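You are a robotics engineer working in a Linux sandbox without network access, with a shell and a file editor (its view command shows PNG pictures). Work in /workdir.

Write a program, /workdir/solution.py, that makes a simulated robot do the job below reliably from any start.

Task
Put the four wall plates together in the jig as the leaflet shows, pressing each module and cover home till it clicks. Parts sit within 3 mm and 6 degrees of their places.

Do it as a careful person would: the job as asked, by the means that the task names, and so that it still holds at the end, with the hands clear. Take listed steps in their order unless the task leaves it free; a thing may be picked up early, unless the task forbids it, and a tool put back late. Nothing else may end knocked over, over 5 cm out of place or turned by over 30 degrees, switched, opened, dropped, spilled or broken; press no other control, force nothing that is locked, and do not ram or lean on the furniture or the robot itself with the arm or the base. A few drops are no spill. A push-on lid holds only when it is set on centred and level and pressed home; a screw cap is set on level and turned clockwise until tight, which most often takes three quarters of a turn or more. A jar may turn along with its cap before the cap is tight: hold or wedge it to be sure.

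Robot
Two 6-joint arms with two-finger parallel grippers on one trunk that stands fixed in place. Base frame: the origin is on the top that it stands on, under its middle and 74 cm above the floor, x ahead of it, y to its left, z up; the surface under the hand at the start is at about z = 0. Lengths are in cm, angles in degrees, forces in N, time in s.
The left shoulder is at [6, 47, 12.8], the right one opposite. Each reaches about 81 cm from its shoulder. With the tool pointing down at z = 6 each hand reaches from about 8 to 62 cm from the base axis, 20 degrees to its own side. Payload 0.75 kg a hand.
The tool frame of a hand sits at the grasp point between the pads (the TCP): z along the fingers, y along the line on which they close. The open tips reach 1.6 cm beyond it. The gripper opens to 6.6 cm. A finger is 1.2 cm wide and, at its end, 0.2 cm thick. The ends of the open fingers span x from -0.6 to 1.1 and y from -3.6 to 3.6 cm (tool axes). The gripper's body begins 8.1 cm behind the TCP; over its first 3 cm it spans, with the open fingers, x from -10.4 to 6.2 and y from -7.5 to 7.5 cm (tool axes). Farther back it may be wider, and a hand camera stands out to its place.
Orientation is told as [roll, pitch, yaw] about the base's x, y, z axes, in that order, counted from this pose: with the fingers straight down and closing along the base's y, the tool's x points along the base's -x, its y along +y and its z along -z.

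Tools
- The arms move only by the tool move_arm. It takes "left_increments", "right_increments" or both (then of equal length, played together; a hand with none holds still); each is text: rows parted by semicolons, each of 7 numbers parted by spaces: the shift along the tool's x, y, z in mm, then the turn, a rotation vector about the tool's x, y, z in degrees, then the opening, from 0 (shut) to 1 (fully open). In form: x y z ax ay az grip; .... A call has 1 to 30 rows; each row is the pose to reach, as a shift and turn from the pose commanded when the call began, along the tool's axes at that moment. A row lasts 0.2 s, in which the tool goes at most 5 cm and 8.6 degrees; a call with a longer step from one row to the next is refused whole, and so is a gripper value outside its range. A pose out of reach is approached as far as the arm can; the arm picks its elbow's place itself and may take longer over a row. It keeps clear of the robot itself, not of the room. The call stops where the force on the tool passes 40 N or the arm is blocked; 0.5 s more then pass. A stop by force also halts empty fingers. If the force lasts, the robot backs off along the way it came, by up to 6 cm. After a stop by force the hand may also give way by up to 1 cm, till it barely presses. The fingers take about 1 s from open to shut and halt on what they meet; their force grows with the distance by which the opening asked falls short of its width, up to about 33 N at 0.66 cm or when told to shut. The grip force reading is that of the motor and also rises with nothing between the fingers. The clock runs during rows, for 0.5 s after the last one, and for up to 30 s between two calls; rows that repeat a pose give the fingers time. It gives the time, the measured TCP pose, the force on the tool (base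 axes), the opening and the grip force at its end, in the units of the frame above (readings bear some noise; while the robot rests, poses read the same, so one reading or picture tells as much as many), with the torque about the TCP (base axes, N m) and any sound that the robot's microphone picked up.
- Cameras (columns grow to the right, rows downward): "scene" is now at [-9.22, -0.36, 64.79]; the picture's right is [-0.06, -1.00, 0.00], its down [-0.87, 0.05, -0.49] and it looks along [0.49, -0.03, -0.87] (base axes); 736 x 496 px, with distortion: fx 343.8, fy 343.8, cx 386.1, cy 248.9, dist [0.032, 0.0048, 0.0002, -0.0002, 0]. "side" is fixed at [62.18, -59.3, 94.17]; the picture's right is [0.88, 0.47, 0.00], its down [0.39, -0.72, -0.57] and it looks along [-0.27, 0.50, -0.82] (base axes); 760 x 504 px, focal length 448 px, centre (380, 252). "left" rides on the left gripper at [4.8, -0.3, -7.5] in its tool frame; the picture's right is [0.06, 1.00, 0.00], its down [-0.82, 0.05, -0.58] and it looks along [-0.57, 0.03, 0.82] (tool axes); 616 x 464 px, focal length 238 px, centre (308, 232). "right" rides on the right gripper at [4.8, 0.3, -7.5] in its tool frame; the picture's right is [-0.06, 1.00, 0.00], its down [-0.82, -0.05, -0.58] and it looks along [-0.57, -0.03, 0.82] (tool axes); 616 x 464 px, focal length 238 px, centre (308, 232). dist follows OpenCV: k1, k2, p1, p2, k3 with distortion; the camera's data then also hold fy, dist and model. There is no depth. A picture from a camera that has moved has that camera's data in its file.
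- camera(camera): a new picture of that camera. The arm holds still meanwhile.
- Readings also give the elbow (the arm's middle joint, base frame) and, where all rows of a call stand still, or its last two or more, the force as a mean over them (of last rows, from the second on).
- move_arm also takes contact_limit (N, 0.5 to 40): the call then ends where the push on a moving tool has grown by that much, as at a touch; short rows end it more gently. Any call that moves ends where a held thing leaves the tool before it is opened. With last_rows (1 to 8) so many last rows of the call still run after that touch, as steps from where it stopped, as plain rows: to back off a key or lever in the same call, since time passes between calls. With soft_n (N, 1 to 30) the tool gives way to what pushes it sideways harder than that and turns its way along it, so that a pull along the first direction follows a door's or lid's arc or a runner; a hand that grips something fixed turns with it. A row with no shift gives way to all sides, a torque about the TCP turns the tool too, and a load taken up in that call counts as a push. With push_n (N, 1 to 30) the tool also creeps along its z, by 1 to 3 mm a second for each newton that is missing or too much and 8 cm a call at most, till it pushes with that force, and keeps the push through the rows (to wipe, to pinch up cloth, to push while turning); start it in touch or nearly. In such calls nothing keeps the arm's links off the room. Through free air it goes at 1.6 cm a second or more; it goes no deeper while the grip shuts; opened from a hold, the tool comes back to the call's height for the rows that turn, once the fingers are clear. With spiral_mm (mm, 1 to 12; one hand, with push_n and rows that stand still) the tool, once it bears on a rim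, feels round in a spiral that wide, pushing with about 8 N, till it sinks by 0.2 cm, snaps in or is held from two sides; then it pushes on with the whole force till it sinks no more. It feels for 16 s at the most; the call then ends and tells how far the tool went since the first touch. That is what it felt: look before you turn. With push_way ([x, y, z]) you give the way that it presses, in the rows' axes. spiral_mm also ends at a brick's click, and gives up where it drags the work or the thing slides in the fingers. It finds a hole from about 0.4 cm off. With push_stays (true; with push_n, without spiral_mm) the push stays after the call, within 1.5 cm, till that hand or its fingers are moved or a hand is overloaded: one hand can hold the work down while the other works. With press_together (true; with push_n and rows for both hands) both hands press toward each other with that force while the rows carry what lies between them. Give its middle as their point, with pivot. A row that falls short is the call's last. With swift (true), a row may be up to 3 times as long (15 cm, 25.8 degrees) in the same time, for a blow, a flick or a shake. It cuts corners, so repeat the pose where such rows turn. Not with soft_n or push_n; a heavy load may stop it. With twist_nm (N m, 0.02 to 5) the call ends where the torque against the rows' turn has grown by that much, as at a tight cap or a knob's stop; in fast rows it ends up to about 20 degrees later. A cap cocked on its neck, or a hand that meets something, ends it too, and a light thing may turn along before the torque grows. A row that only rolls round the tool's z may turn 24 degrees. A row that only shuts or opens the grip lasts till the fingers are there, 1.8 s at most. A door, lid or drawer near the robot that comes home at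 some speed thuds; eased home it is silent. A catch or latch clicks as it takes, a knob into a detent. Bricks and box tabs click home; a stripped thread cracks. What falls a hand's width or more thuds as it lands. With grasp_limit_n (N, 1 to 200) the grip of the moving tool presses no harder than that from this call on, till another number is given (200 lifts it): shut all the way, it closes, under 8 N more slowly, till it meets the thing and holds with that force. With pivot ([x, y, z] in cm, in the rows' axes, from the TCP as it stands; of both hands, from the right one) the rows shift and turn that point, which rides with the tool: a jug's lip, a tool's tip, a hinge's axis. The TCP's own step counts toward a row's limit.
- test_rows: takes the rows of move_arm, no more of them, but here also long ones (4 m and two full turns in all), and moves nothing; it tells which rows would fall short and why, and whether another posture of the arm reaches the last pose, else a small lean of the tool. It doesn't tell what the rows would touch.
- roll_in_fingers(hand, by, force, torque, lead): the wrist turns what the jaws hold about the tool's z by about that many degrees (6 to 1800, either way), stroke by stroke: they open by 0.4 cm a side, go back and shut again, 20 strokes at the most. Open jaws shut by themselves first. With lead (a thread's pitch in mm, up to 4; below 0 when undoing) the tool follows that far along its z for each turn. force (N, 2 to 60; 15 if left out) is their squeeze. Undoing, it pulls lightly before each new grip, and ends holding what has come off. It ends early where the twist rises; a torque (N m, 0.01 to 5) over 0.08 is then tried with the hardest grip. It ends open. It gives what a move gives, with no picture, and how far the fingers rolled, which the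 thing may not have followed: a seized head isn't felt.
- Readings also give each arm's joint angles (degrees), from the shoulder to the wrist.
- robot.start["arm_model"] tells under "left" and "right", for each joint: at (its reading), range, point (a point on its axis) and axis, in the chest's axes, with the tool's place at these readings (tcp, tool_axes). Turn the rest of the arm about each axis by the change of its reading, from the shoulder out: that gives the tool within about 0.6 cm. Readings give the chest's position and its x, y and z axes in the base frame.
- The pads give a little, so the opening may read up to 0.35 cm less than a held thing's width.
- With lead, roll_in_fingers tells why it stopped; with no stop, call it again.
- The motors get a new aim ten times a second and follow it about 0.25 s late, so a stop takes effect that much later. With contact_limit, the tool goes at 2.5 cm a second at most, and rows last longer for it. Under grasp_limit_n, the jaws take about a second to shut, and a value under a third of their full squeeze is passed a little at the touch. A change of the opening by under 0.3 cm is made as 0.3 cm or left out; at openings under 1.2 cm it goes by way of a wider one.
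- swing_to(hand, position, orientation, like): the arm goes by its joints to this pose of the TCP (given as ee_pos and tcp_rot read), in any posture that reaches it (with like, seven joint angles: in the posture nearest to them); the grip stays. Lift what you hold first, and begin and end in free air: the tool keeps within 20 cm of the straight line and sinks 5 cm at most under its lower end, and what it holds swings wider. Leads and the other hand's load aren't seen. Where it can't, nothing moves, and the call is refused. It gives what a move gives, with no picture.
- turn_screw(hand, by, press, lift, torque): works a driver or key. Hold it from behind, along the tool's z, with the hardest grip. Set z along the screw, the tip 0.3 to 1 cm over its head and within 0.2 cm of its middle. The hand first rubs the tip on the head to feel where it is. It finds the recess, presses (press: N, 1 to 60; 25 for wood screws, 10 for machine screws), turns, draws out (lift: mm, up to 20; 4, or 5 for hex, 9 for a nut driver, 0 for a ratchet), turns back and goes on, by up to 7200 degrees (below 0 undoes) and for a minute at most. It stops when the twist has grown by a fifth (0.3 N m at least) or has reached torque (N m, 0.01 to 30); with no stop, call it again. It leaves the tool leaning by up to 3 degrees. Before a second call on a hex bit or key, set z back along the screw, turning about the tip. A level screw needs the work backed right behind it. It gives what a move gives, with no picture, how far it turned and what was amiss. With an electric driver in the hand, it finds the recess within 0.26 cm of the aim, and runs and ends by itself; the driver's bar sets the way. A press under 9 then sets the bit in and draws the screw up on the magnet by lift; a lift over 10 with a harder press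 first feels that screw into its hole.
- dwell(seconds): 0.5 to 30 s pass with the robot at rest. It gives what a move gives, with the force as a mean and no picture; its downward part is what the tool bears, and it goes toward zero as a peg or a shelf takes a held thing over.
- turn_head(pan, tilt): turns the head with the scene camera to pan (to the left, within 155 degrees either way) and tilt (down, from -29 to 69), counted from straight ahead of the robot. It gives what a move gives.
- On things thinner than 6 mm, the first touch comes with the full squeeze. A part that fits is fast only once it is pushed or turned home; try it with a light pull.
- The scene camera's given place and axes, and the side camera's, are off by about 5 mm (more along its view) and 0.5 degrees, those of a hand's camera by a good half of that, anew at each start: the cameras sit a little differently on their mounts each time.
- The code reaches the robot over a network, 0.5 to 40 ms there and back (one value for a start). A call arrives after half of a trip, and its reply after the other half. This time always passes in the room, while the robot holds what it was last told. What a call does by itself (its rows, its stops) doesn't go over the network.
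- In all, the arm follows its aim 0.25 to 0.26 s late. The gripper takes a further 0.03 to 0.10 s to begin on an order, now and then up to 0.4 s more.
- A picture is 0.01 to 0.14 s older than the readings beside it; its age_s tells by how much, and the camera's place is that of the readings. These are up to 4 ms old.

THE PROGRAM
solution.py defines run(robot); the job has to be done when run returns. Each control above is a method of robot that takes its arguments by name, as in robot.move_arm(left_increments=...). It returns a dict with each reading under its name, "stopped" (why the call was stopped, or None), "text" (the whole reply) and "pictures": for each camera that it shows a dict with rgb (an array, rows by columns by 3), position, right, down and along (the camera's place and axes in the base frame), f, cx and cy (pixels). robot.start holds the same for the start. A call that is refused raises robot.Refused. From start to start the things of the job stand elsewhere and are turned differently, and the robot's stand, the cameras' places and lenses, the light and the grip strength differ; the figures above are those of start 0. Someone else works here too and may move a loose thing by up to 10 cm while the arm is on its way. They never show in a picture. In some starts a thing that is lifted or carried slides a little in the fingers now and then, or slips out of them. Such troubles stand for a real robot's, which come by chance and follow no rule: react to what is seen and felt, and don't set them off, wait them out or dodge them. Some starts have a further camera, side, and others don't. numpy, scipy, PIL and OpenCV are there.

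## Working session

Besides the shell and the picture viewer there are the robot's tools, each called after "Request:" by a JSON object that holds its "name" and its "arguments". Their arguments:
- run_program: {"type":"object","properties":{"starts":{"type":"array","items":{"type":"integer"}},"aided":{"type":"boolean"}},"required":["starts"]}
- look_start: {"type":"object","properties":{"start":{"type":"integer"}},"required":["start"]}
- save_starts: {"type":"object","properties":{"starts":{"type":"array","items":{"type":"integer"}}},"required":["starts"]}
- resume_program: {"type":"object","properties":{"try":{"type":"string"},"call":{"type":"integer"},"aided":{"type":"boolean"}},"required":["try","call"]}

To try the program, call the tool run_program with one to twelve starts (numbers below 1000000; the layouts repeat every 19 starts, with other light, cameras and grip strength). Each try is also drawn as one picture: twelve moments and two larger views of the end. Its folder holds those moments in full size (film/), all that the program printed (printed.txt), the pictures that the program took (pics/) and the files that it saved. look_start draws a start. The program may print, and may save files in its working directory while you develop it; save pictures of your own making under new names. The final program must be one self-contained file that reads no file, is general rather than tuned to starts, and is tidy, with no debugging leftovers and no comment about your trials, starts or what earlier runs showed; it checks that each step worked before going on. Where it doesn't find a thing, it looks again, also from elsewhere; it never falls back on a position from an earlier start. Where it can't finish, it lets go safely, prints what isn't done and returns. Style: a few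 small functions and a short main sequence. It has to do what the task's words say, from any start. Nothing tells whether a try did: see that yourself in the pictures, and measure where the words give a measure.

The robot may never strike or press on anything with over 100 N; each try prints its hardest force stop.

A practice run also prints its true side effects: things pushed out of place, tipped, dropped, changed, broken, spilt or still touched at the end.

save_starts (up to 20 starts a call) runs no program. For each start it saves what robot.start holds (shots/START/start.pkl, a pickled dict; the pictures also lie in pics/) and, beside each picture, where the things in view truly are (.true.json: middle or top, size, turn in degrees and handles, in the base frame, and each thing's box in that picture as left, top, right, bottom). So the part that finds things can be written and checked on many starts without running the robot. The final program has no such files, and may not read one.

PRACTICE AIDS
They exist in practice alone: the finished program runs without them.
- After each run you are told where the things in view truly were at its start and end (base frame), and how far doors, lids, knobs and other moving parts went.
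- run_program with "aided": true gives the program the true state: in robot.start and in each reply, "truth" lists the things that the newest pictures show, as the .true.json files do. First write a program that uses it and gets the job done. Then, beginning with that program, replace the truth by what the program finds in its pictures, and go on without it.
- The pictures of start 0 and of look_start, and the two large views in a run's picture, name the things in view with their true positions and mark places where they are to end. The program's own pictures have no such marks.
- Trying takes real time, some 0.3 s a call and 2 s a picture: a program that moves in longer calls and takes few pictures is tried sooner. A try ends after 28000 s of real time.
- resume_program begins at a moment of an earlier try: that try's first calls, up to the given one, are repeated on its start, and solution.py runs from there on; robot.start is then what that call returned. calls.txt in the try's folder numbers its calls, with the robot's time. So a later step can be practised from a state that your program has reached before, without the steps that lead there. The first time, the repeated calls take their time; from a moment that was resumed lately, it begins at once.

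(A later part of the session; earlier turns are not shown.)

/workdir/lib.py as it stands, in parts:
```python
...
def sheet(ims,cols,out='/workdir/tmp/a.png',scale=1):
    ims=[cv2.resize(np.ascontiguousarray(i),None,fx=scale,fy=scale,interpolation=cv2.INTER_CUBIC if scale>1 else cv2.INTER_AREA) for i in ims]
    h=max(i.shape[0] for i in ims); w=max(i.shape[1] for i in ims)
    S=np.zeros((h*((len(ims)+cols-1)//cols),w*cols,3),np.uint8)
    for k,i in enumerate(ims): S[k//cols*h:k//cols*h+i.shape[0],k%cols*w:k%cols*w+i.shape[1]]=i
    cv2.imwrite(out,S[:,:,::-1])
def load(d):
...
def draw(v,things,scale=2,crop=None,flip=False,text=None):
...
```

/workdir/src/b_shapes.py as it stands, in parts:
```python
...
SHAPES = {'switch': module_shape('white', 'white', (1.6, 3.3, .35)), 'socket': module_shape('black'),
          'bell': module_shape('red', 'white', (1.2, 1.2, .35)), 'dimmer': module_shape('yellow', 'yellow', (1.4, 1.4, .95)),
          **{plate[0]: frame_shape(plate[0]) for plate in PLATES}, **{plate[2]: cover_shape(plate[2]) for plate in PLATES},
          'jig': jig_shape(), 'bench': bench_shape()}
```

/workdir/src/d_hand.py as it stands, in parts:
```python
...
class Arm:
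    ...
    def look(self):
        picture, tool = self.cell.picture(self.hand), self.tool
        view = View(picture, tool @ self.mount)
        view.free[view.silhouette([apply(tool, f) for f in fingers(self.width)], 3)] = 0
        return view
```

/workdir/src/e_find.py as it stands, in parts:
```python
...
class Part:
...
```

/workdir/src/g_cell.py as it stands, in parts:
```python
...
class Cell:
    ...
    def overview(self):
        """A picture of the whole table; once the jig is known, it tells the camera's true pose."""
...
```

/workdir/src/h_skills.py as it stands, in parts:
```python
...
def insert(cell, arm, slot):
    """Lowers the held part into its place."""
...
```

Request:
{"name": "run_program", "arguments": {"starts": [1901,1902], "aided": true}}

```text
start 1901: the program ran to its end; ended at 275 s after 168 calls; force stops 0; side effects: none; picture: runs/007_start1901/film.png
truly, at the start (base frame, cm): grey module frame middle [20.1, 25.5, 1.0], turned -1.0 degrees; orange module frame middle [46.5, 23.5, 1.0], turned -92.0 degrees; teal module frame middle [31.5, 27.1, 1.0], turned -95.0 degrees; purple module frame middle [35.0, 37.4, 1.0], turned -10.0 degrees; white switch module middle [44.7, 8.7, 1.1], turned -147.0 degrees; red bell module middle [43.6, 2.1, 1.1], turned -26.0 degrees; white switch module middle [17.1, 8.2, 1.1], turned -169.0 degrees; white cover plate middle [41.8, -37.2, 1.8], turned -90.0 degrees; yellow dimmer module middle [45.0, -10.1, 1.1], turned -90.0 degrees; black socket module middle [38.6, -27.0, 1.1], turned 33.0 degrees; yellow dimmer module middle [25.5, -28.4, 1.1], turned -124.0 degrees; green cover plate middle [13.9, -26.3, 0.6], turned -94.0 degrees; black socket module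 middle [43.6, 15.5, 1.1], turned -4.0 degrees; white switch module middle [32.2, 16.2, 1.1], turned -137.0 degrees; black socket module middle [49.7, 41.3, 1.1], turned 17.0 degrees; blue cover plate middle [46.5, -45.7, 1.8], turned -90.0 degrees
truly, at the end (base frame, cm): grey module frame middle [30.0, 6.3, 2.2], turned 90.0 degrees; orange module frame middle [30.1, -2.2, 2.2], turned 90.0 degrees; teal module frame middle [31.5, 27.1, 1.0], turned -95.0 degrees; purple module frame middle [35.0, 37.4, 1.0], turned -10.0 degrees; white switch module middle [44.7, 8.7, 1.1], turned -147.0 degrees; red bell module middle [43.6, 2.1, 1.1], turned -26.0 degrees; white switch module middle [17.1, 8.2, 1.1], turned -169.0 degrees; white cover plate middle [41.8, -37.2, 1.8], turned -90.0 degrees; yellow dimmer module middle [45.0, -10.1, 1.1], turned -90.0 degrees; black socket module middle [38.6, -27.0, 1.1], turned 33.0 degrees; yellow dimmer module middle [25.5, -28.4, 1.1], turned -124.0 degrees; green cover plate middle [13.9, -26.3, 0.6], turned -94.0 degrees; black socket module middle [43.6, 15.5, 1.1], turned -4.0 degrees; white switch module middle [32.2, 16.2, 1.1], turned -137.0 degrees; black socket module middle [49.7, 41.3, 1.1], turned 17.0 degrees; blue cover plate middle [46.5, -45.7, 1.8], turned -90.0 degrees
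the teal is not where it was
the teal is not where it was
the teal is not where it was
the teal is not where it was
the teal is not where it was
the teal is not where it was
the teal is not where it was
the teal is not where it was
the teal is not where it was
the teal is not where it was
Traceback (most recent call last):
  File "solution.py", line 1440, in run
    try: _run(rec)
         ~~~~^^^^^
  File "solution.py", line 1359, in run
    assemble(cell)
    ~~~~~~~~^^^^^^
  File "solution.py", line 1352, in assemble
    fill(cell, slot)
    ~~~~^^^^^^^^^^^^
  File "solution.py", line 1425, in fill
    try: return _fill(cell, slot)
                ~~~~~^^^^^^^^^^^^
  File "solution.py", line 1347, in fill
    raise Setback(f'the {slot[0]} could not be fitted')
<run_path>.Setback: the teal could not be fitted

seated 2 calls 168 sim 275 real 391 cpu 32

start 1902: the program ran to its end; ended at 503 s after 361 calls; force stops 0; side effects: plate module is still touched; picture: runs/007_start1902/film.png
truly, at the start (base frame, cm): grey module frame middle [27.7, 34.2, 1.0], turned 63.0 degrees; orange module frame middle [44.7, 24.9, 1.0], turned 13.0 degrees; teal module frame middle [21.6, 23.0, 1.0], turned 78.0 degrees; purple module frame middle [47.4, 42.3, 1.0], turned 80.0 degrees; white switch module middle [47.4, -26.3, 1.1], turned -143.0 degrees; red bell module middle [17.0, -22.9, 1.1], turned 50.0 degrees; white switch module middle [16.6, 12.7, 1.1], turned -169.0 degrees; white cover plate middle [46.3, -34.4, 1.8], turned -90.0 degrees; yellow dimmer module middle [36.1, -26.2, 1.1], turned 83.0 degrees; black socket module middle [39.6, -3.9, 1.1], turned -157.0 degrees; yellow dimmer module middle [30.2, -28.4, 1.1], turned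 -11.0 degrees; green cover plate middle [31.5, -36.5, 1.8], turned -90.0 degrees; black socket module middle [40.6, -12.3, 1.1], turned -38.0 degrees; white switch module middle [41.8, 14.8, 1.1], turned 102.0 degrees; black socket module middle [37.2, 36.2, 1.1], turned 24.0 degrees; blue cover plate middle [42.8, -47.0, 1.8], turned -38.0 degrees
truly, at the end (base frame, cm): grey module frame middle [29.9, 6.3, 2.2], turned 90.0 degrees; orange module frame middle [30.1, -2.3, 2.2], turned 90.0 degrees; teal module frame middle [30.0, -10.8, 2.2], turned 90.0 degrees; purple module frame middle [30.0, -19.3, 2.2], turned -90.0 degrees; white switch module middle [47.4, -26.3, 1.1], turned -143.0 degrees; red bell module middle [17.0, -22.9, 1.1], turned 50.0 degrees; white switch module middle [16.6, 12.7, 1.1], turned -169.0 degrees; white cover plate middle [46.3, -34.4, 1.8], turned -90.0 degrees; yellow dimmer module middle [18.2, -7.1, 4.0], turned 105.0 degrees; black socket module middle [39.6, -3.9, 1.1], turned -157.0 degrees; yellow dimmer module middle [20.1, -7.5, 1.1], turned 92.0 degrees; green cover plate middle [31.5, -36.5, 1.8], turned -90.0 degrees; black socket module middle [40.6, -12.3, 1.1], turned -38.0 degrees; white switch module middle [31.8, 6.3, 3.9], turned -90.0 degrees; black socket module middle [37.2, 36.2, 1.1], turned 24.0 degrees; blue cover plate middle [42.8, -47.0, 1.8], turned -38.0 degrees
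the dimmer is not seen in the fingers
the dimmer is not seen in the fingers
the dimmer is not seen in the fingers
line 1425, in fill
    try: return _fill(cell, slot)
                ~~~~~^^^^^^^^^^^^
  File "solution.py", line 1346, in fill
    recover(cell)
    ~~~~~~~^^^^^^
  File "solution.py", line 1323, in recover
    set_down(cell, arm, planner_for(cell, arm.held, cell.jig), None)
    ~~~~~~~~^^^^^^^^^^^^^^^^^^^^^^^^^^^^^^^^^^^^^^^^^^^^^^^^^^^^^^^^
  File "solution.py", line 1393, in g
    try: r = f(*a, **k)
             ~^^^^^^^^^
  File "solution.py", line 1244, in set_down
    raise Setback(f'something is in the way of the {part.name}')
<run_path>.Setback: something is in the way of the dimmer

seated 5 calls 361 sim 503 real 799 cpu 46
```

```bash
cd /workdir; cat runs/007_start1902/notes.txt | cut -c1-190 | awk '$1<110 || $1>190' | head -260
```

```text
1   swing left to [25.65 48.   30.4 ] miss [-0.03 -0.04 -0.08]
2   swing right to [ 25.65 -48.    30.4 ] miss [-0.   -0.03 -0.04]
5   swing left to [26.65  8.   15.4 ] miss [0.13 0.03 0.02]
7   swing left to [26.01  8.   12.7 ] miss [-0.04 -0.11  0.04]
9   swing left to [28.65 10.    7.4 ] miss [-0.11 -0.03 -0.03]
11   swing left to [28.65 -2.    8.4 ] miss [-0.   -0.1   0.04]
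13   swing left to [28.82  4.7  11.4 ] miss [-0.    0.08 -0.  ]
15   swing left to [28.32 19.31 10.55] miss [-0.09  0.03 -0.1 ]
17   swing left to [29.88 14.33 12.4 ] miss [-0.03 -0.07  0.01]
19   swing left to [35.33  6.12 12.4 ] miss [-0.08 -0.13  0.1 ]
21   swing left to [25.65 48.   30.4 ] miss [-0.04  0.07 -0.07]
22   swing right to [26.65 -8.   15.4 ] miss [ 0.03 -0.04  0.05]
24   swing right to [26.01 -8.   12.7 ] miss [-0.07  0.09  0.05]
26   swing right to [ 28.65 -10.     7.4 ] miss [-0.03 -0.03 -0.01]
28   swing right to [28.65  2.    8.4 ] miss [0.03 0.08 0.1 ]
30   swing right to [28.82 -4.7  11.4 ] miss [-0.04 -0.01 -0.06]
32   swing right to [ 28.32 -19.31  10.55] miss [-0.09 -0.04 -0.06]
34   swing right to [ 29.88 -14.33  12.4 ] miss [0.03 0.02 0.01]
36   swing right to [35.33 -6.12 12.4 ] miss [0.02 0.09 0.06]
38   swing right to [ 25.65 -48.    30.4 ] miss [-0.03 -0.05 -0.06]
38 calibrated 16 [29.69 -6.65  0.    0.    0.    0.  ] [ 0.6  -0.89  1.18 -1.8   0.37  3.02] [-0.83 -0.88  1.11  2.4   0.68 -2.5 ]
38 ===== ('grey', 0, 0)
39 survey 20 loose 0 seated t 46.0
40 plan grey [27.33 34.22  1.  ] left cost 0.0 w 5.2 open 6.4 tilt 0 final (False,)
41   travel left to [27.33 34.22  4.51] miss [-0.25 -0.09 -0.21]
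42 done look_closely 
43 plan grey [27.12 34.21  1.14] left cost 0.0 w 5.2 open 6.4 tilt 0 final (True,)
43 done approach 
44   slide left to [27.12 34.21  2.95] miss [-0.02 -0.15 -0.04] F [2.1, -0.1, 3.6]
45   slide left to [27.12 34.21  2.95] miss [ 0.03 -0.08  0.04] F [-4.6, 4.7, -0.1]
46   slide left to [27.12 34.21  1.29] miss [ 0.   -0.    0.07] F [3.0, 0.9, 4.3]
47   width 0.0 -> 5.07
48   slide left to [27.06 34.27  4.66] miss [0.05 0.04 0.02] F [-1.0, 0.0, -5.2]
49 held grey grade 1.89 w 5.07 grasp [ 0.04  0.01  0.15 -0.04  0.3  -0.35]
49 done take 
50   travel left to [29.65  6.26  5.4 ] miss [ 0.05 -0.18 -0.24]
51 held grey grade 1.74 w 5.07 grasp [ 0.05  0.    0.13 -0.08  0.31 -0.31]
51 seat ('grey', 0, 0) [-0.03  0.06  0.09  0.08  0.07 -0.02]
52   slide left to [29.6   6.31  3.87] miss [-0.08 -0.02  0.07] F [1.5, -1.0, 3.4]
53 held grey grade 1.67 w 5.07 grasp [ 0.05  0.    0.13 -0.13  0.26 -0.3 ]
53 seat ('grey', 0, 0) [-0.04  0.02  0.1   0.19  0.11  0.01]
54   slide left to [29.59  6.28  3.87] miss [-0.1  -0.05  0.14] F [-5.4, 9.7, -0.9]
55   slide left to [29.59  6.28  3.87] miss [-0.04 -0.09  0.09] F [0.9, -0.8, -4.8]
56   slide left to [29.59  6.28  3.87] miss [-0.08 -0.04 -0.06] F [-2.2, 5.9, -3.2]
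57   slide left to [29.59  6.28  3.87] miss [-0.08 -0.06  0.1 ] F [6.5, -7.8, 0.0]
58   slide left to [29.59  6.28  3.87] miss [-0.09 -0.04  0.  ] F [-2.5, 5.2, -4.1]
59   slide left to [29.59  6.28  2.37] miss [-0.01 -0.04 -0.08] F [1.6, -2.2, 6.3]
59 done insert 
60   width 6.4 -> 6.38
61   slide left to [29.65  6.27  6.35] miss [-0.11 -0.09  0.07] F [-0.2, 0.8, -5.5]
62 ===== ('orange', 1, 0)
63   travel left to [25.65 48.   30.4 ] miss [0.05 0.13 0.03]
64 survey 19 loose 1 seated t 80.3
65 plan orange [44.37 24.83  1.  ] left cost 0.0 w 5.2 open 6.4 tilt 0 final (False,)
66   travel left to [44.37 24.83  4.5 ] miss [ 0.15 -0.24 -0.27]
67 done look_closely 
68 plan orange [44.26 24.97  1.17] left cost 0.0 w 5.2 open 6.4 tilt 0 final (True,)
68 done approach 
69   slide left to [44.26 24.97  2.98] miss [ 0.01 -0.06  0.04] F [2.4, -0.2, 3.2]
70   slide left to [44.26 24.97  1.32] miss [-0.04  0.01  0.05] F [1.9, -1.2, 3.1]
71   width 0.0 -> 5.07
72   slide left to [44.24 24.98  4.62] miss [-0.    0.02 -0.03] F [-1.1, -0.2, -5.1]
73 held orange grade 1.76 w 5.07 grasp [ 0.03  0.    0.2  -0.15 -0.21 -0.16]
73 done take 
75   travel left to [29.66 -2.34  5.35] miss [-0.09 -0.06 -0.21]
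76 held orange grade 1.21 w 5.07 grasp [ 0.04  0.    0.19 -0.23 -0.16 -0.17]
76 seat ('orange', 1, 0) [0.01 0.06 0.04 0.18 0.1  0.05]
77   slide left to [29.67 -2.28  3.75] miss [-0.04  0.05 -0.06] F [0.5, -2.2, 3.1]
78 held orange grade 1.12 w 5.07 grasp [ 0.04  0.    0.19 -0.15 -0.22 -0.14]
78 seat ('orange', 1, 0) [0.01 0.05 0.09 0.18 0.09 0.03]
79   slide left to [29.67 -2.29  3.81] miss [-0.01  0.04 -0.02] F [8.8, -17.7, -1.3]
80   slide left to [29.67 -2.29  2.31] miss [-0.   0.  -0.1] F [2.7, -4.3, 7.5]
80 done insert 
81   width 6.4 -> 6.3
82   slide left to [29.7  -2.3   6.34] miss [ 0.03 -0.03 -0.04] F [-1.0, 0.1, -5.8]
83 ===== ('teal', 2, 0)
84   travel left to [25.65 48.   30.4 ] miss [0.1  0.03 0.2 ]
85 survey 18 loose 2 seated t 106.7
86 plan teal [21.04 22.95  1.08] left cost 0.6 w 5.2 open 6.4 tilt 30 [  15.5   -14.15    0.     -0.     -0.   -120.  ] (False,)
88   travel left to [21.04 22.95  4.59] miss [ 0.   -0.22 -0.17]
89 done look_closely 
90 plan teal [21.31 22.99  1.06] left cost 0.6 w 5.2 open 6.4 tilt 30 [  15.5   -14.15    0.     -0.     -0.   -120.  ] (True,)
90 done approach 
91   slide left to [21.31 22.99  2.88] miss [ 0.16 -0.14 -0.04] F [0.7, -2.0, 2.7]
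92   slide left to [21.31 22.99  2.88] miss [ 0.   -0.02 -0.  ] F [-4.6, 5.8, 1.0]
93   slide left to [21.31 22.99  1.21] miss [ 0.08 -0.11  0.02] F [2.3, -1.5, 2.2]
94   width 0.0 -> 5.07
95   slide left to [21.21 23.09  4.66] miss [ 0.06 -0.12 -0.02] F [-1.1, 1.0, -5.1]
96 held teal grade 1.56 w 5.07 grasp [  0.82   0.01   0.13   0.08 -30.01   0.01]
96 done take 
98   swing left to [ 15.49 -14.18   3.56] miss [-0.13 -0.   -0.01]
98   travel left to [ 15.49 -14.18   3.56] miss [-0.13 -0.   -0.01]
99 held teal grade 1.64 w 5.07 grasp [  0.8    0.01   0.13   0.08 -30.02   0.01]
100   slide left to [ 15.49 -14.18   1.16] miss [-0.06 -0.01 -0.02] F [0.9, -3.0, 2.9]
101   width 6.4 -> 6.38
102   slide left to [ 15.51 -14.11   4.68] miss [-0.06 -0.    0.04] F [0.1, 0.9, -5.1]
102 done set_down 
103 plan teal [ 15.5  -14.15   1.  ] right cost 0.2 w 5.2 open 6.4 tilt 0 final (False,)
105   travel left to [25.65 48.   30.4 ] miss [0.18 0.06 0.1 ]
106   travel right to [ 15.5  -14.15   4.5 ] miss [ 0.03  0.28 -0.12]
107 done look_closely 
108 plan teal [ 15.41 -14.48   1.15] right cost 0.2 w 5.2 open 6.4 tilt 0 final (True,)
108 done approach 
109   slide right to [ 15.41 -14.48   2.96] miss [ 0.01  0.05 -0.01] F [1.4, 1.4, 3.2]
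191 done look_closely 
192 plan switch [33.57 17.49  1.8 ] left cost 0.0 w 4.18 open 5.4 tilt 0 final (True,)
192 done approach 
193   slide left to [33.57 17.49  4.32] miss [ 0.07  0.12 -0.03] F [-6.2, 6.4, 0.1]
194   slide left to [33.57 17.49  2.28] miss [-0.02  0.04  0.02] F [1.0, -1.5, 4.1]
195   width 0.0 -> 4.09
196   slide left to [33.54 17.54  5.62] miss [ 0.   -0.04  0.03] F [0.2, 1.3, -6.2]
197 held switch grade 1.35 w 4.09 grasp [ 0.04  0.01  0.2   0.23 -0.86  0.04]
197 done take 
198   travel left to [31.97  6.26  7.07] miss [-0.06 -0.21 -0.11]
199 held switch grade 0.85 w 4.09 grasp [  1.19   0.    -0.62   0.24 -25.39   0.07]
199 seat ('switch', 0, 0) [-0.05  0.06  0.2  -0.03 -0.03  0.07]
200   slide left to [31.47  6.31  6.45] miss [ 0.08  0.05 -0.03] F [5.0, -11.0, -1.5]
201 held switch grade 1.43 w 4.09 grasp [  1.43   0.03  -0.49   0.9  -36.95   0.37]
201 seat ('switch', 0, 0) [-0.12  0.11  0.17  0.02  0.07 -0.04]
202   slide left to [31.48  6.36  6.4 ] miss [0.11 0.01 0.05] F [4.4, -10.5, -1.1]
203   slide left to [31.48  6.36  6.4 ] miss [ 0.01  0.03 -0.02] F [0.2, -1.4, 0.7]
204   slide left to [31.48  6.36  4.1 ] miss [-0.1   0.01 -0.54] F [-1.8, -0.4, 9.9]
204 done insert 
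205   slide left to [31.48  6.36  3.35] miss [-0.01  0.06 -1.16] F [-5.7, 2.8, 15.3]
206   slide left to [31.49  6.3   4.56] miss [ 0.   -0.11  0.02] F [-0.7, 2.3, -2.8]
207   width 5.4 -> 5.38
208   slide left to [31.88  6.36  6.57] miss [-0.08 -0.07  0.04] F [-6.3, 10.8, -1.9]
209   width 2.6 -> 2.58
210   slide left to [31.88  6.36  5.57] miss [ 0.01  0.01 -0.  ] F [1.8, -1.2, 3.9]
214   slide left to [31.88  6.36  7.57] miss [-0.04 -0.07 -0.02] F [-0.9, 0.5, -5.2]
214 done press False
215   slide left to [31.88  6.36  7.35] miss [-0.09  0.01 -0.09] F [1.2, -1.0, 3.2]
216 ===== ('dimmer', 1, 0)
217   travel left to [25.65 48.   30.4 ] miss [0.12 0.12 0.15]
218 survey 15 loose 5 seated t 282.6
219 plan dimmer [ 35.82 -26.52   1.08] right cost 2.7 w 4.0 open 5.2 tilt 11 [ 21.5  -30.87   0.91 -86.06  49.69  93.92] (False,)
220   travel right to [ 35.85 -26.53   4.76] miss [ 0.12  0.17 -0.42]
221 done look_closely 
222 plan dimmer [ 35.57 -26.4    1.25] right cost 2.7 w 4.0 open 5.2 tilt 11 [ 21.5  -30.87   0.91 -86.06  49.69  93.92] (False,)
224   travel right to [ 35.6  -26.41   4.93] miss [-0.1  -0.01 -0.34]
225 done look_closely 
226 plan dimmer [ 35.57 -26.34   1.27] right cost 2.7 w 4.0 open 5.2 tilt 11 [ 21.5  -30.87   0.91 -86.06  49.69  93.92] (True,)
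226 done approach 
227   slide right to [ 35.61 -26.34   3.27] miss [-0.01  0.12 -0.28] F [2.9, 0.9, 3.2]
228   slide right to [ 35.61 -26.34   3.27] miss [ 0.1   0.05 -0.24] F [-0.3, -0.1, 2.6]
229   slide right to [ 35.61 -26.34   3.27] miss [ 0.12  0.16 -0.18] F [-2.0, -1.9, 2.3]
230   slide right to [ 35.61 -26.34   3.27] miss [ 0.12  0.19 -0.13] F [-0.4, -1.3, 2.3]
231   slide right to [ 35.61 -26.34   0.88] miss [-0.03  0.05 -0.34] F [2.8, 1.6, 3.2]
232   width 0.0 -> 3.89
233   slide right to [ 35.65 -26.44   4.67] miss [ 0.09 -0.04 -0.31] F [-2.3, -0.3, -5.2]
234 held dimmer grade 1.53 w 3.89 grasp [ -1.26   0.13   1.8  -74.    63.92 -62.72]
234 done take 
236   travel right to [ 20.51 -29.14   3.55] miss [-0.23 -0.08 -0.39]
237 held dimmer grade 1.63 w 3.89 grasp [ -1.21   0.06   1.84 -74.95  62.29 -60.13]
238   slide right to [ 20.51 -29.14   1.15] miss [ 0.01 -0.09 -0.34] F [0.4, 1.2, 3.4]
239   slide right to [ 20.51 -29.14   1.1 ] miss [-0.03 -0.01 -0.28] F [1.1, 2.2, 3.8]
240   slide right to [ 20.51 -29.14   1.1 ] miss [ 0.02  0.06 -0.21] F [2.7, 0.9, 2.8]
241   width 5.2 -> 5.18
242   slide right to [ 20.51 -29.24   4.8 ] miss [-0.1   0.06 -0.32] F [1.1, -2.3, -4.5]
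242 done set_down 
243 plan dimmer [ 20.5  -29.15   1.08] right cost 0.6 w 4.18 open 5.4 tilt 30 [ 43.     8.35   0.     0.     0.   105.  ] (False,)
244   travel right to [ 20.21 -28.65   4.76] miss [-0.03  0.06 -0.36]
245 done look_closely 
246 plan dimmer [ 20.64 -29.33   1.18] right cost 0.6 w 4.18 open 5.4 tilt 30 [ 43.     8.35   0.     0.     0.   105.  ] (True,)
246 done approach 
247   slide right to [ 20.35 -28.84   3.17] miss [ 0.01  0.05 -0.36] F [-0.7, 1.7, 3.4]
248   slide right to [ 20.35 -28.84   3.17] miss [-0.02  0.13 -0.26] F [-0.7, -0.2, 4.1]
249   slide right to [ 20.35 -28.84   3.17] miss [-0.01  0.16 -0.26] F [1.5, 0.6, 2.9]
250   slide right to [ 20.35 -28.84   3.17] miss [ 0.02  0.2  -0.28] F [0.1, -2.8, 2.9]
251   slide right to [ 20.35 -28.84   0.83] miss [ 0.02  0.09 -0.31] F [-0.4, 2.0, 3.7]
252   width 0.0 -> 4.09
253   slide right to [ 20.36 -28.96   4.59] miss [ 0.05  0.01 -0.3 ] F [-0.1, -1.7, -6.1]
254 held dimmer grade 1.78 w 4.09 grasp [  1.17  -0.01   0.08  -0.27 -54.44  -0.  ]
254 done take 
257   swing right to [42.93  8.62  4.98] miss [-0.01  0.09  0.17]
257   travel right to [42.93  8.62  4.98] miss [-0.01  0.09  0.17]
258 held dimmer grade 1.57 w 4.09 grasp [  2.03  -0.14   0.    -1.93 -62.33  -0.93]
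259   travel right to [43.16  8.06  5.39] miss [ 0.04  0.01 -0.4 ]
260   slide right to [43.16  8.06  2.99] miss [-0.05  0.05  0.22] F [0.6, -0.1, 2.7]
261   width 5.4 -> 5.38
262   slide right to [43.09  7.95  5.95] miss [0.08 0.02 0.03] F [-2.1, -1.0, -5.7]
262 done set_down 
263 plan dimmer [43.    8.35  2.  ] left cost 0.0 w 4.18 open 5.4 tilt 0 final (False,)
265   travel right to [ 25.65 -48.    30.4 ] miss [ 0.01 -0.09  0.15]
266   travel left to [43.    8.35  6.5 ] miss [ 0.04 -0.24 -0.24]
267 done look_closely 
268 plan dimmer [43.03  7.94  2.12] left cost 0.0 w 4.18 open 5.4 tilt 1 final (True,)
268 done approach 
269   slide left to [43.03  7.94  4.92] miss [-0.03 -0.06  0.03] F [-10.2, 12.2, -0.8]
270   slide left to [43.03  7.94  2.29] miss [-0.08 -0.14  0.08] F [2.3, -1.3, 3.6]
271   width 0.0 -> 4.09
272   slide left to [43.05  8.09  5.59] miss [ 0.04 -0.05  0.01] F [0.2, 0.1, -5.1]
273 held dimmer grade 1.11 w 4.09 grasp [ 0.16 -0.01  0.18 -0.24 -0.25  0.13]
273 done take 
274   travel left to [31.84 -2.35  7.09] miss [-0.03 -0.09  0.01]
275 SETBACK in look_at_held the dimmer is not seen in the fingers
275 SETBACK in insert the dimmer is not seen in the fingers
276   slide left to [31.87 -2.25 10.08] miss [ 0.05 -0.11  0.38] F [-8.0, 15.6, -5.0]
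277   travel left to [17.86 -6.68  4.62] miss [ 0.06 -0.03  0.04]
278 held dimmer grade 1.15 w 4.09 grasp [ 0.16  0.    0.15 -0.23 -0.06  0.  ]
279   slide left to [17.86 -6.68  2.22] miss [ 0.04  0.03 -0.02] F [0.4, -1.1, 6.1]
280   width 5.4 -> 5.38
281   slide left to [17.77 -6.62  5.39] miss [-0.06 -0.05  0.02] F [0.4, 0.7, -5.8]
281 done set_down 
283   travel left to [25.65 48.   30.4 ] miss [0.15 0.07 0.17]
284 survey 14 loose 5 seated t 385.6
285 plan dimmer [ 29.81 -28.77   1.12] right cost 1.3 w 4.18 open 5.4 tilt 30 [45.5   8.35  0.    0.    0.   90.  ] (False,)
287   travel right to [ 29.7  -29.33   4.83] miss [-0.13  0.   -0.24]
288 done look_closely 
289 plan dimmer [ 29.61 -28.52   1.19] right cost 0.8 w 4.18 open 5.4 tilt 30 [45.5   8.35  0.    0.    0.   90.  ] (True,)
289 done approach 
290   slide right to [ 29.5  -29.08   3.19] miss [0.15 0.08 0.12] F [1.7, -0.1, 3.0]
291   slide right to [ 29.5  -29.08   3.19] miss [0.11 0.08 0.09] F [-6.6, -2.0, -2.0]
292   slide right to [ 29.5  -29.08   0.84] miss [0.13 0.07 0.04] F [1.9, 0.3, 3.8]
293   width 0.0 -> 4.09
294   slide right to [ 29.26 -29.17   4.21] miss [0.07 0.01 0.08] F [-1.4, -0.2, -6.4]
295 held dimmer grade 1.27 w 4.09 grasp [  0.84   0.01  -0.08   0.55 -55.08  -0.39]
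295 done take 
297   travel right to [45.5   8.97  5.15] miss [ 0.01  0.15 -0.31]
298 held dimmer grade 1.60 w 4.09 grasp [  1.31   0.03  -0.18   0.87 -64.61  -0.43]
299   travel right to [45.49  8.82  5.51] miss [ 0.14 -0.15  0.15]
300   slide right to [45.49  8.82  3.11] miss [-0.01  0.1   0.16] F [0.9, 0.5, 3.3]
301   width 5.4 -> 5.38
302   slide right to [45.36  8.57  5.9 ] miss [-0.    0.    0.13] F [-0.3, -0.4, -5.6]
302 done set_down 
303 plan dimmer [45.5   8.35  2.  ] left cost 0.0 w 4.18 open 5.4 tilt 0 final (False,)
305   travel right to [ 25.65 -48.    30.4 ] miss [ 0.09 -0.07  0.22]
307   travel left to [45.5   8.35  6.5 ] miss [-0.03 -0.16 -0.46]
308 done look_closely 
309 plan dimmer [45.42  8.32  2.04] left cost 0.0 w 4.18 open 5.4 tilt 1 final (True,)
309 done approach 
310   slide left to [45.42  8.32  4.85] miss [-0.06 -0.15  0.2 ] F [3.0, -1.7, 3.0]
311   slide left to [45.42  8.32  4.85] miss [ 0.07 -0.09  0.15] F [-10.3, 11.7, -1.7]
312   slide left to [45.42  8.32  2.22] miss [ 0.06 -0.03 -0.01] F [2.1, -1.0, 3.9]
313   width 0.0 -> 4.09
314   slide left to [45.35  8.34  5.67] miss [ 0.04 -0.09  0.08] F [-0.6, 0.0, -6.0]
315 held dimmer grade 1.36 w 4.09 grasp [ 0.01  0.03  0.06  0.58 -0.26  0.41]
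315 done take 
316   travel left to [31.99 -2.33  7.21] miss [-0.03 -0.13  0.09]
317 SETBACK in look_at_held the dimmer is not seen in the fingers
317 SETBACK in insert the dimmer is not seen in the fingers
318   slide left to [32.03 -2.21 10.12] miss [ 0.01 -0.14  0.4 ] F [-8.5, 14.9, -3.7]
319   travel left to [18.01 -6.63  4.72] miss [-0.27  0.09 -0.44]
320 held dimmer grade 1.09 w 4.09 grasp [ 0.03  0.02  0.02  0.77 -0.41  0.33]
321   slide left to [18.01 -6.63  2.32] miss [-0.13 -0.05  0.01] F [1.1, -4.0, 5.4]
322   slide left to [18.01 -6.63  2.27] miss [-0.11 -0.02 -0.05] F [-2.9, 14.6, -0.6]
323   width 5.4 -> 5.38
324   slide left to [18.12 -6.61  5.82] miss [-0.03 -0.08  0.07] F [0.2, 1.3, -5.0]
324 done set_down 
326   travel left to [25.65 48.   30.4 ] miss [0.17 0.1  0.15]
327 survey 14 loose 5 seated t 451.5
328 plan dimmer [14.68 -7.12  1.08] right cost 0.4 w 4.18 open 5.4 tilt 20 [ 20.5  -29.15   0.     0.     0.   180.  ] (False,)
329   travel right to [15.25 -7.16  4.76] miss [ 0.03  0.21 -0.15]
330 done look_closely 
331 plan dimmer [14.73 -7.32  1.3 ] right cost 1.2 w 4.18 open 5.4 tilt 30 [ 43.     8.35   0.     0.     0.   105.  ] (True,)
331 done approach 
332   slide right to [15.3  -7.35  3.28] miss [-0.01  0.08  0.03] F [-6.0, -8.0, 0.6]
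333   slide right to [15.3  -7.35  0.95] miss [-0.03  0.03  0.02] F [1.6, 2.4, 3.0]
334   width 0.0 -> 4.09
335   slide right to [15.26 -7.44  4.26] miss [0.03 0.06 0.04] F [-1.6, -1.3, -5.6]
```

View /workdir/runs/007_start1902/film.png

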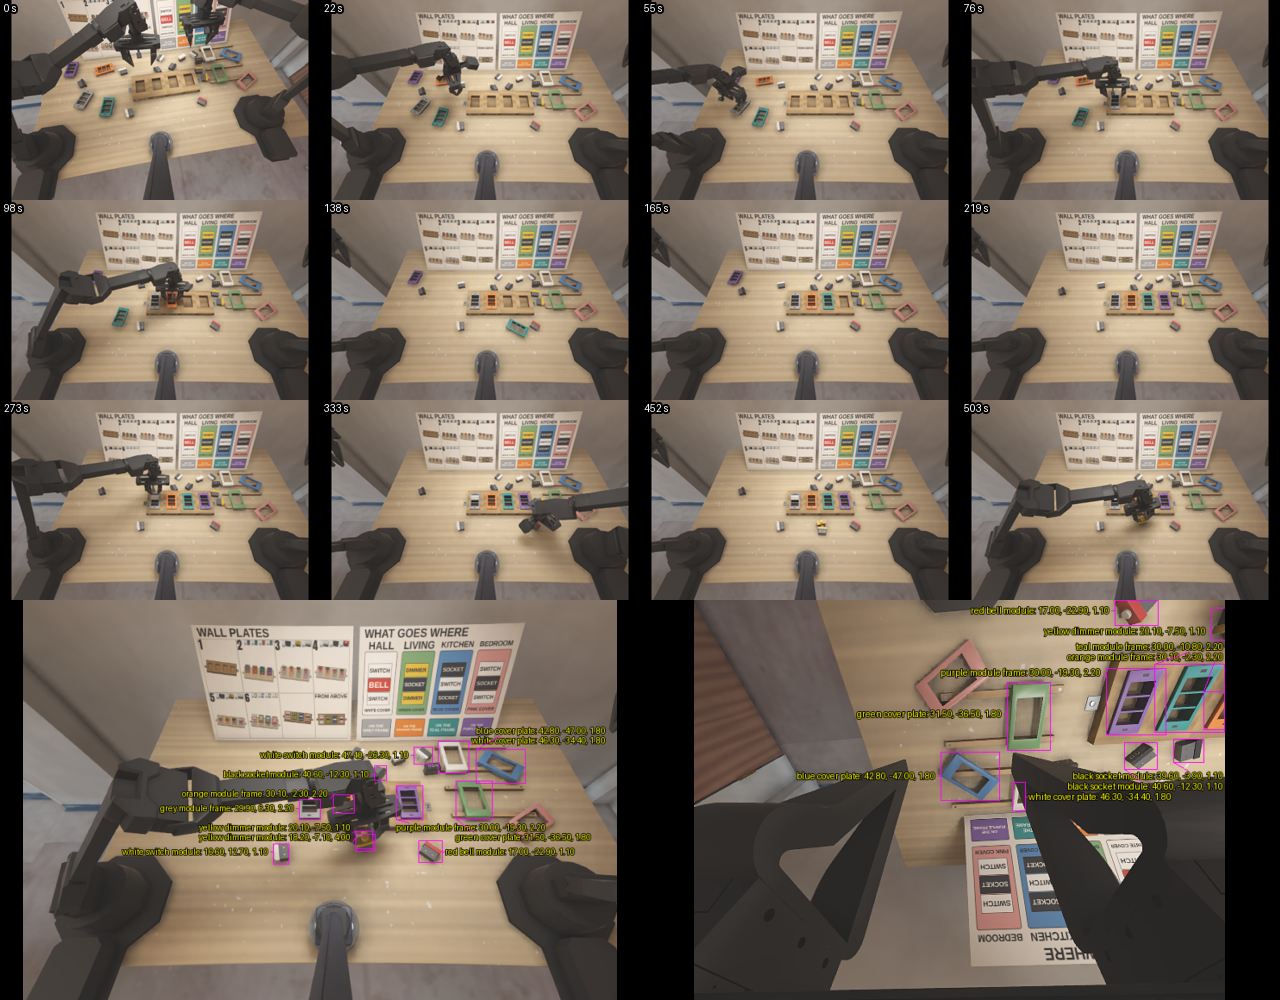

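```bash
cd /workdir; cat >> lib.py <<'EOF'
class Run:
    def __init__(s,d):
        s.d=d if '/' in d else glob.glob(f'/workdir/runs/{d.split("_")[0]}_*{d.split("_")[1]}')[0]
        s.start,s.log=pickle.load(open(s.d+'/log.pkl','rb')); s.notes,s.check=pickle.load(open(s.d+'/notes.pkl','rb'))
        files=sorted((f for f in glob.glob(s.d+'/pics/*.png') if not os.path.basename(f).startswith('000')),key=lambda f:int(os.path.basename(f).split('_')[0]))
        ns=[i+1 for i,(n,k,r) in enumerate(s.log) if n=='camera']; s.files=dict(zip(ns,files[len(files)-len(ns):]))
    def pic(s,n):
        _,kw,r=s.log[n-1]; P=dict(r['pictures'][kw['camera']]); P['rgb']=cv2.imread(s.files[n])[:,:,::-1].copy(); return P
    def hand(s,n): return s.log[n-1][1]['camera']
    def reading(s,n):
        R=dict(s.start)
        for _,_,r in s.log[:n]: R.update(r)
        return R
    def fits(s,n): return [d for k,t,d in s.notes if t=='fit' and d['n']==n]
    def cell(s,n):
        S=[x for k,x in sorted(list(s.check.items())+[(k,d['state']) for k,t,d in s.notes if 'state' in d],key=lambda a:a[0]) if k<=n]
        S=S[-1] if S else list(s.check.values())[0]
        class R: start=s.reading(n)
        c=Cell(R); c.jig=S['jig']; c.loose=[Part(m,T) for m,T in S['loose']]; c.seated={k:Part(k[0],T) for k,T in S['seated'].items()}
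        for h,v in S['arms'].items(): a=c.arms[h]; a.offsets,a.mount,a.command,a.grip=v
        c.picture=lambda cam:s.pic(n); return c
    def view(s,n):
        c=s.cell(n); return c.overview() if s.hand(n)=='scene' else c.arms[s.hand(n)].look()
    def show(s,ns,cols=3,crop=(158,100,458,400),scale=1.5,out='/workdir/tmp/a.png',fits=True):
        ims=[]
        for n in ns:
            v=s.view(n); F=s.fits(n) if fits else []; cs=[(255,0,0),(0,0,255),(0,160,0),(255,0,255)]
            ims.append(draw(v,[(SHAPES[f['name']],f['T'],cs[min(i,3)]) for i,f in enumerate(F)],scale,crop,s.hand(n)!='scene',f'{n} '+' '.join('%s %.2f'%(f['name'],f['grade']) for f in F[:3])))
        sheet(ims,cols,out)
EOF
cat > show.py <<'EOF'
import sys; sys.path.insert(0,'/workdir')
from lib import *
R=Run(sys.argv[1]); ns=[int(a) for a in sys.argv[2].split(',')]; kw=eval('dict(%s)'%(sys.argv[3] if len(sys.argv)>3 else '')); R.show(ns,**kw)
EOF
python3 show.py 007_1902 53,78,197,199,201,216,273,275,258; grep -n -i "text\|stopp" runs/007_start190*/notes.txt | head; grep -A4 "plan teal" runs/007_start1901/notes.txt | head -12
```

```text
runs/007_start1902/notes.txt:150:149 TEXT right hand out of reach, approached as far as the arm can: row 3 (row 3: the arm would meet the robot's body; short by 0.3 cm and 0.0 degrees)
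82 plan teal [31.58 27.66  1.11] left cost 0.6 w 5.2 open 6.4 tilt 30 [ 15.5  -13.78   0.     0.     0.    45.  ] (False,)
84   travel left to [31.58 27.66  4.64] miss [ 0.11 -0.12 -0.15]
85 SETBACK in look_closely the teal is not where it was
85 SETBACK in approach the teal is not where it was
86   width 7.2 -> 6.37
--
91 plan teal [31.53 27.45  1.  ] left cost 0.6 w 5.2 open 6.4 tilt 30 [ 15.5  -13.78   0.     0.     0.    45.  ] (False,)
93   travel left to [31.53 27.45  4.5 ] miss [ 0.13 -0.16 -0.13]
94 SETBACK in look_closely the teal is not where it was
94 SETBACK in approach the teal is not where it was
95   width 7.2 -> 6.37
--
```

View /workdir/tmp/a.png

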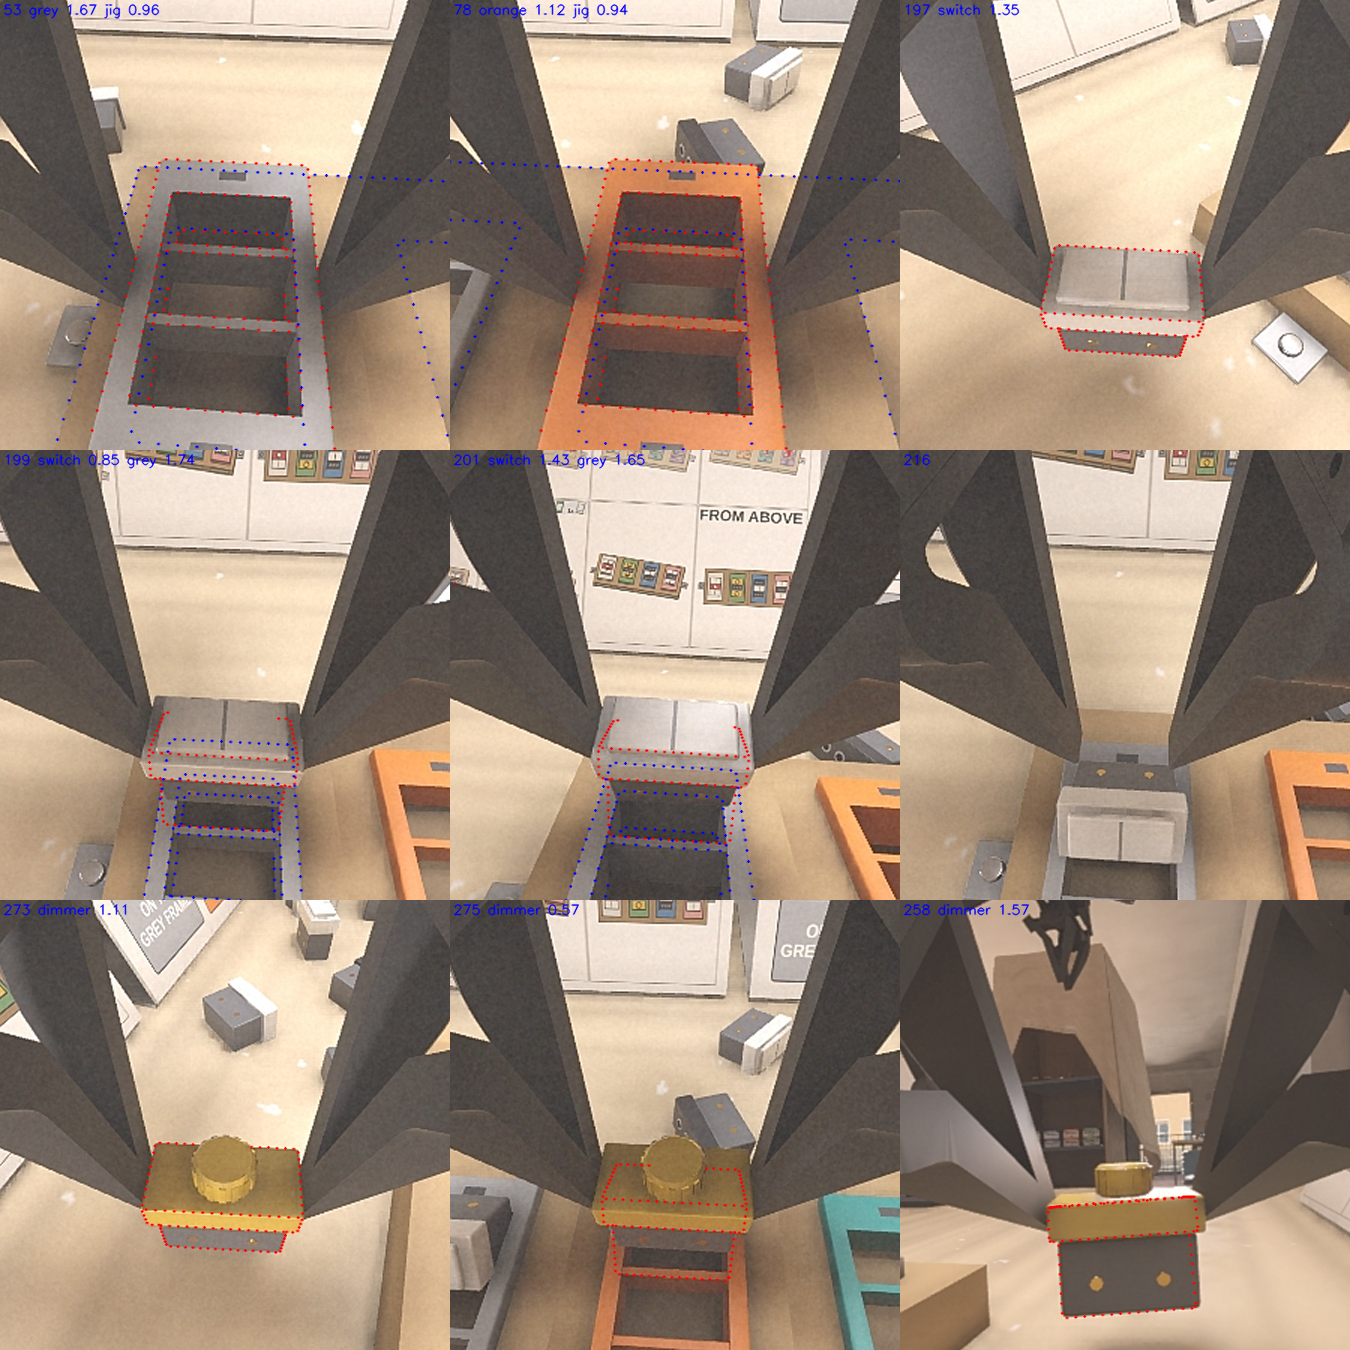

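```bash
cd /workdir; python3 show.py 007_1902 254,258,295,298,197,273 "cols=3,crop=(233,190,383,320),scale=3.6"; python3 show.py 007_1901 85,94 "cols=2,crop=None,scale=1.2,out='tmp/b.png'"
```

```text
(no output)
```

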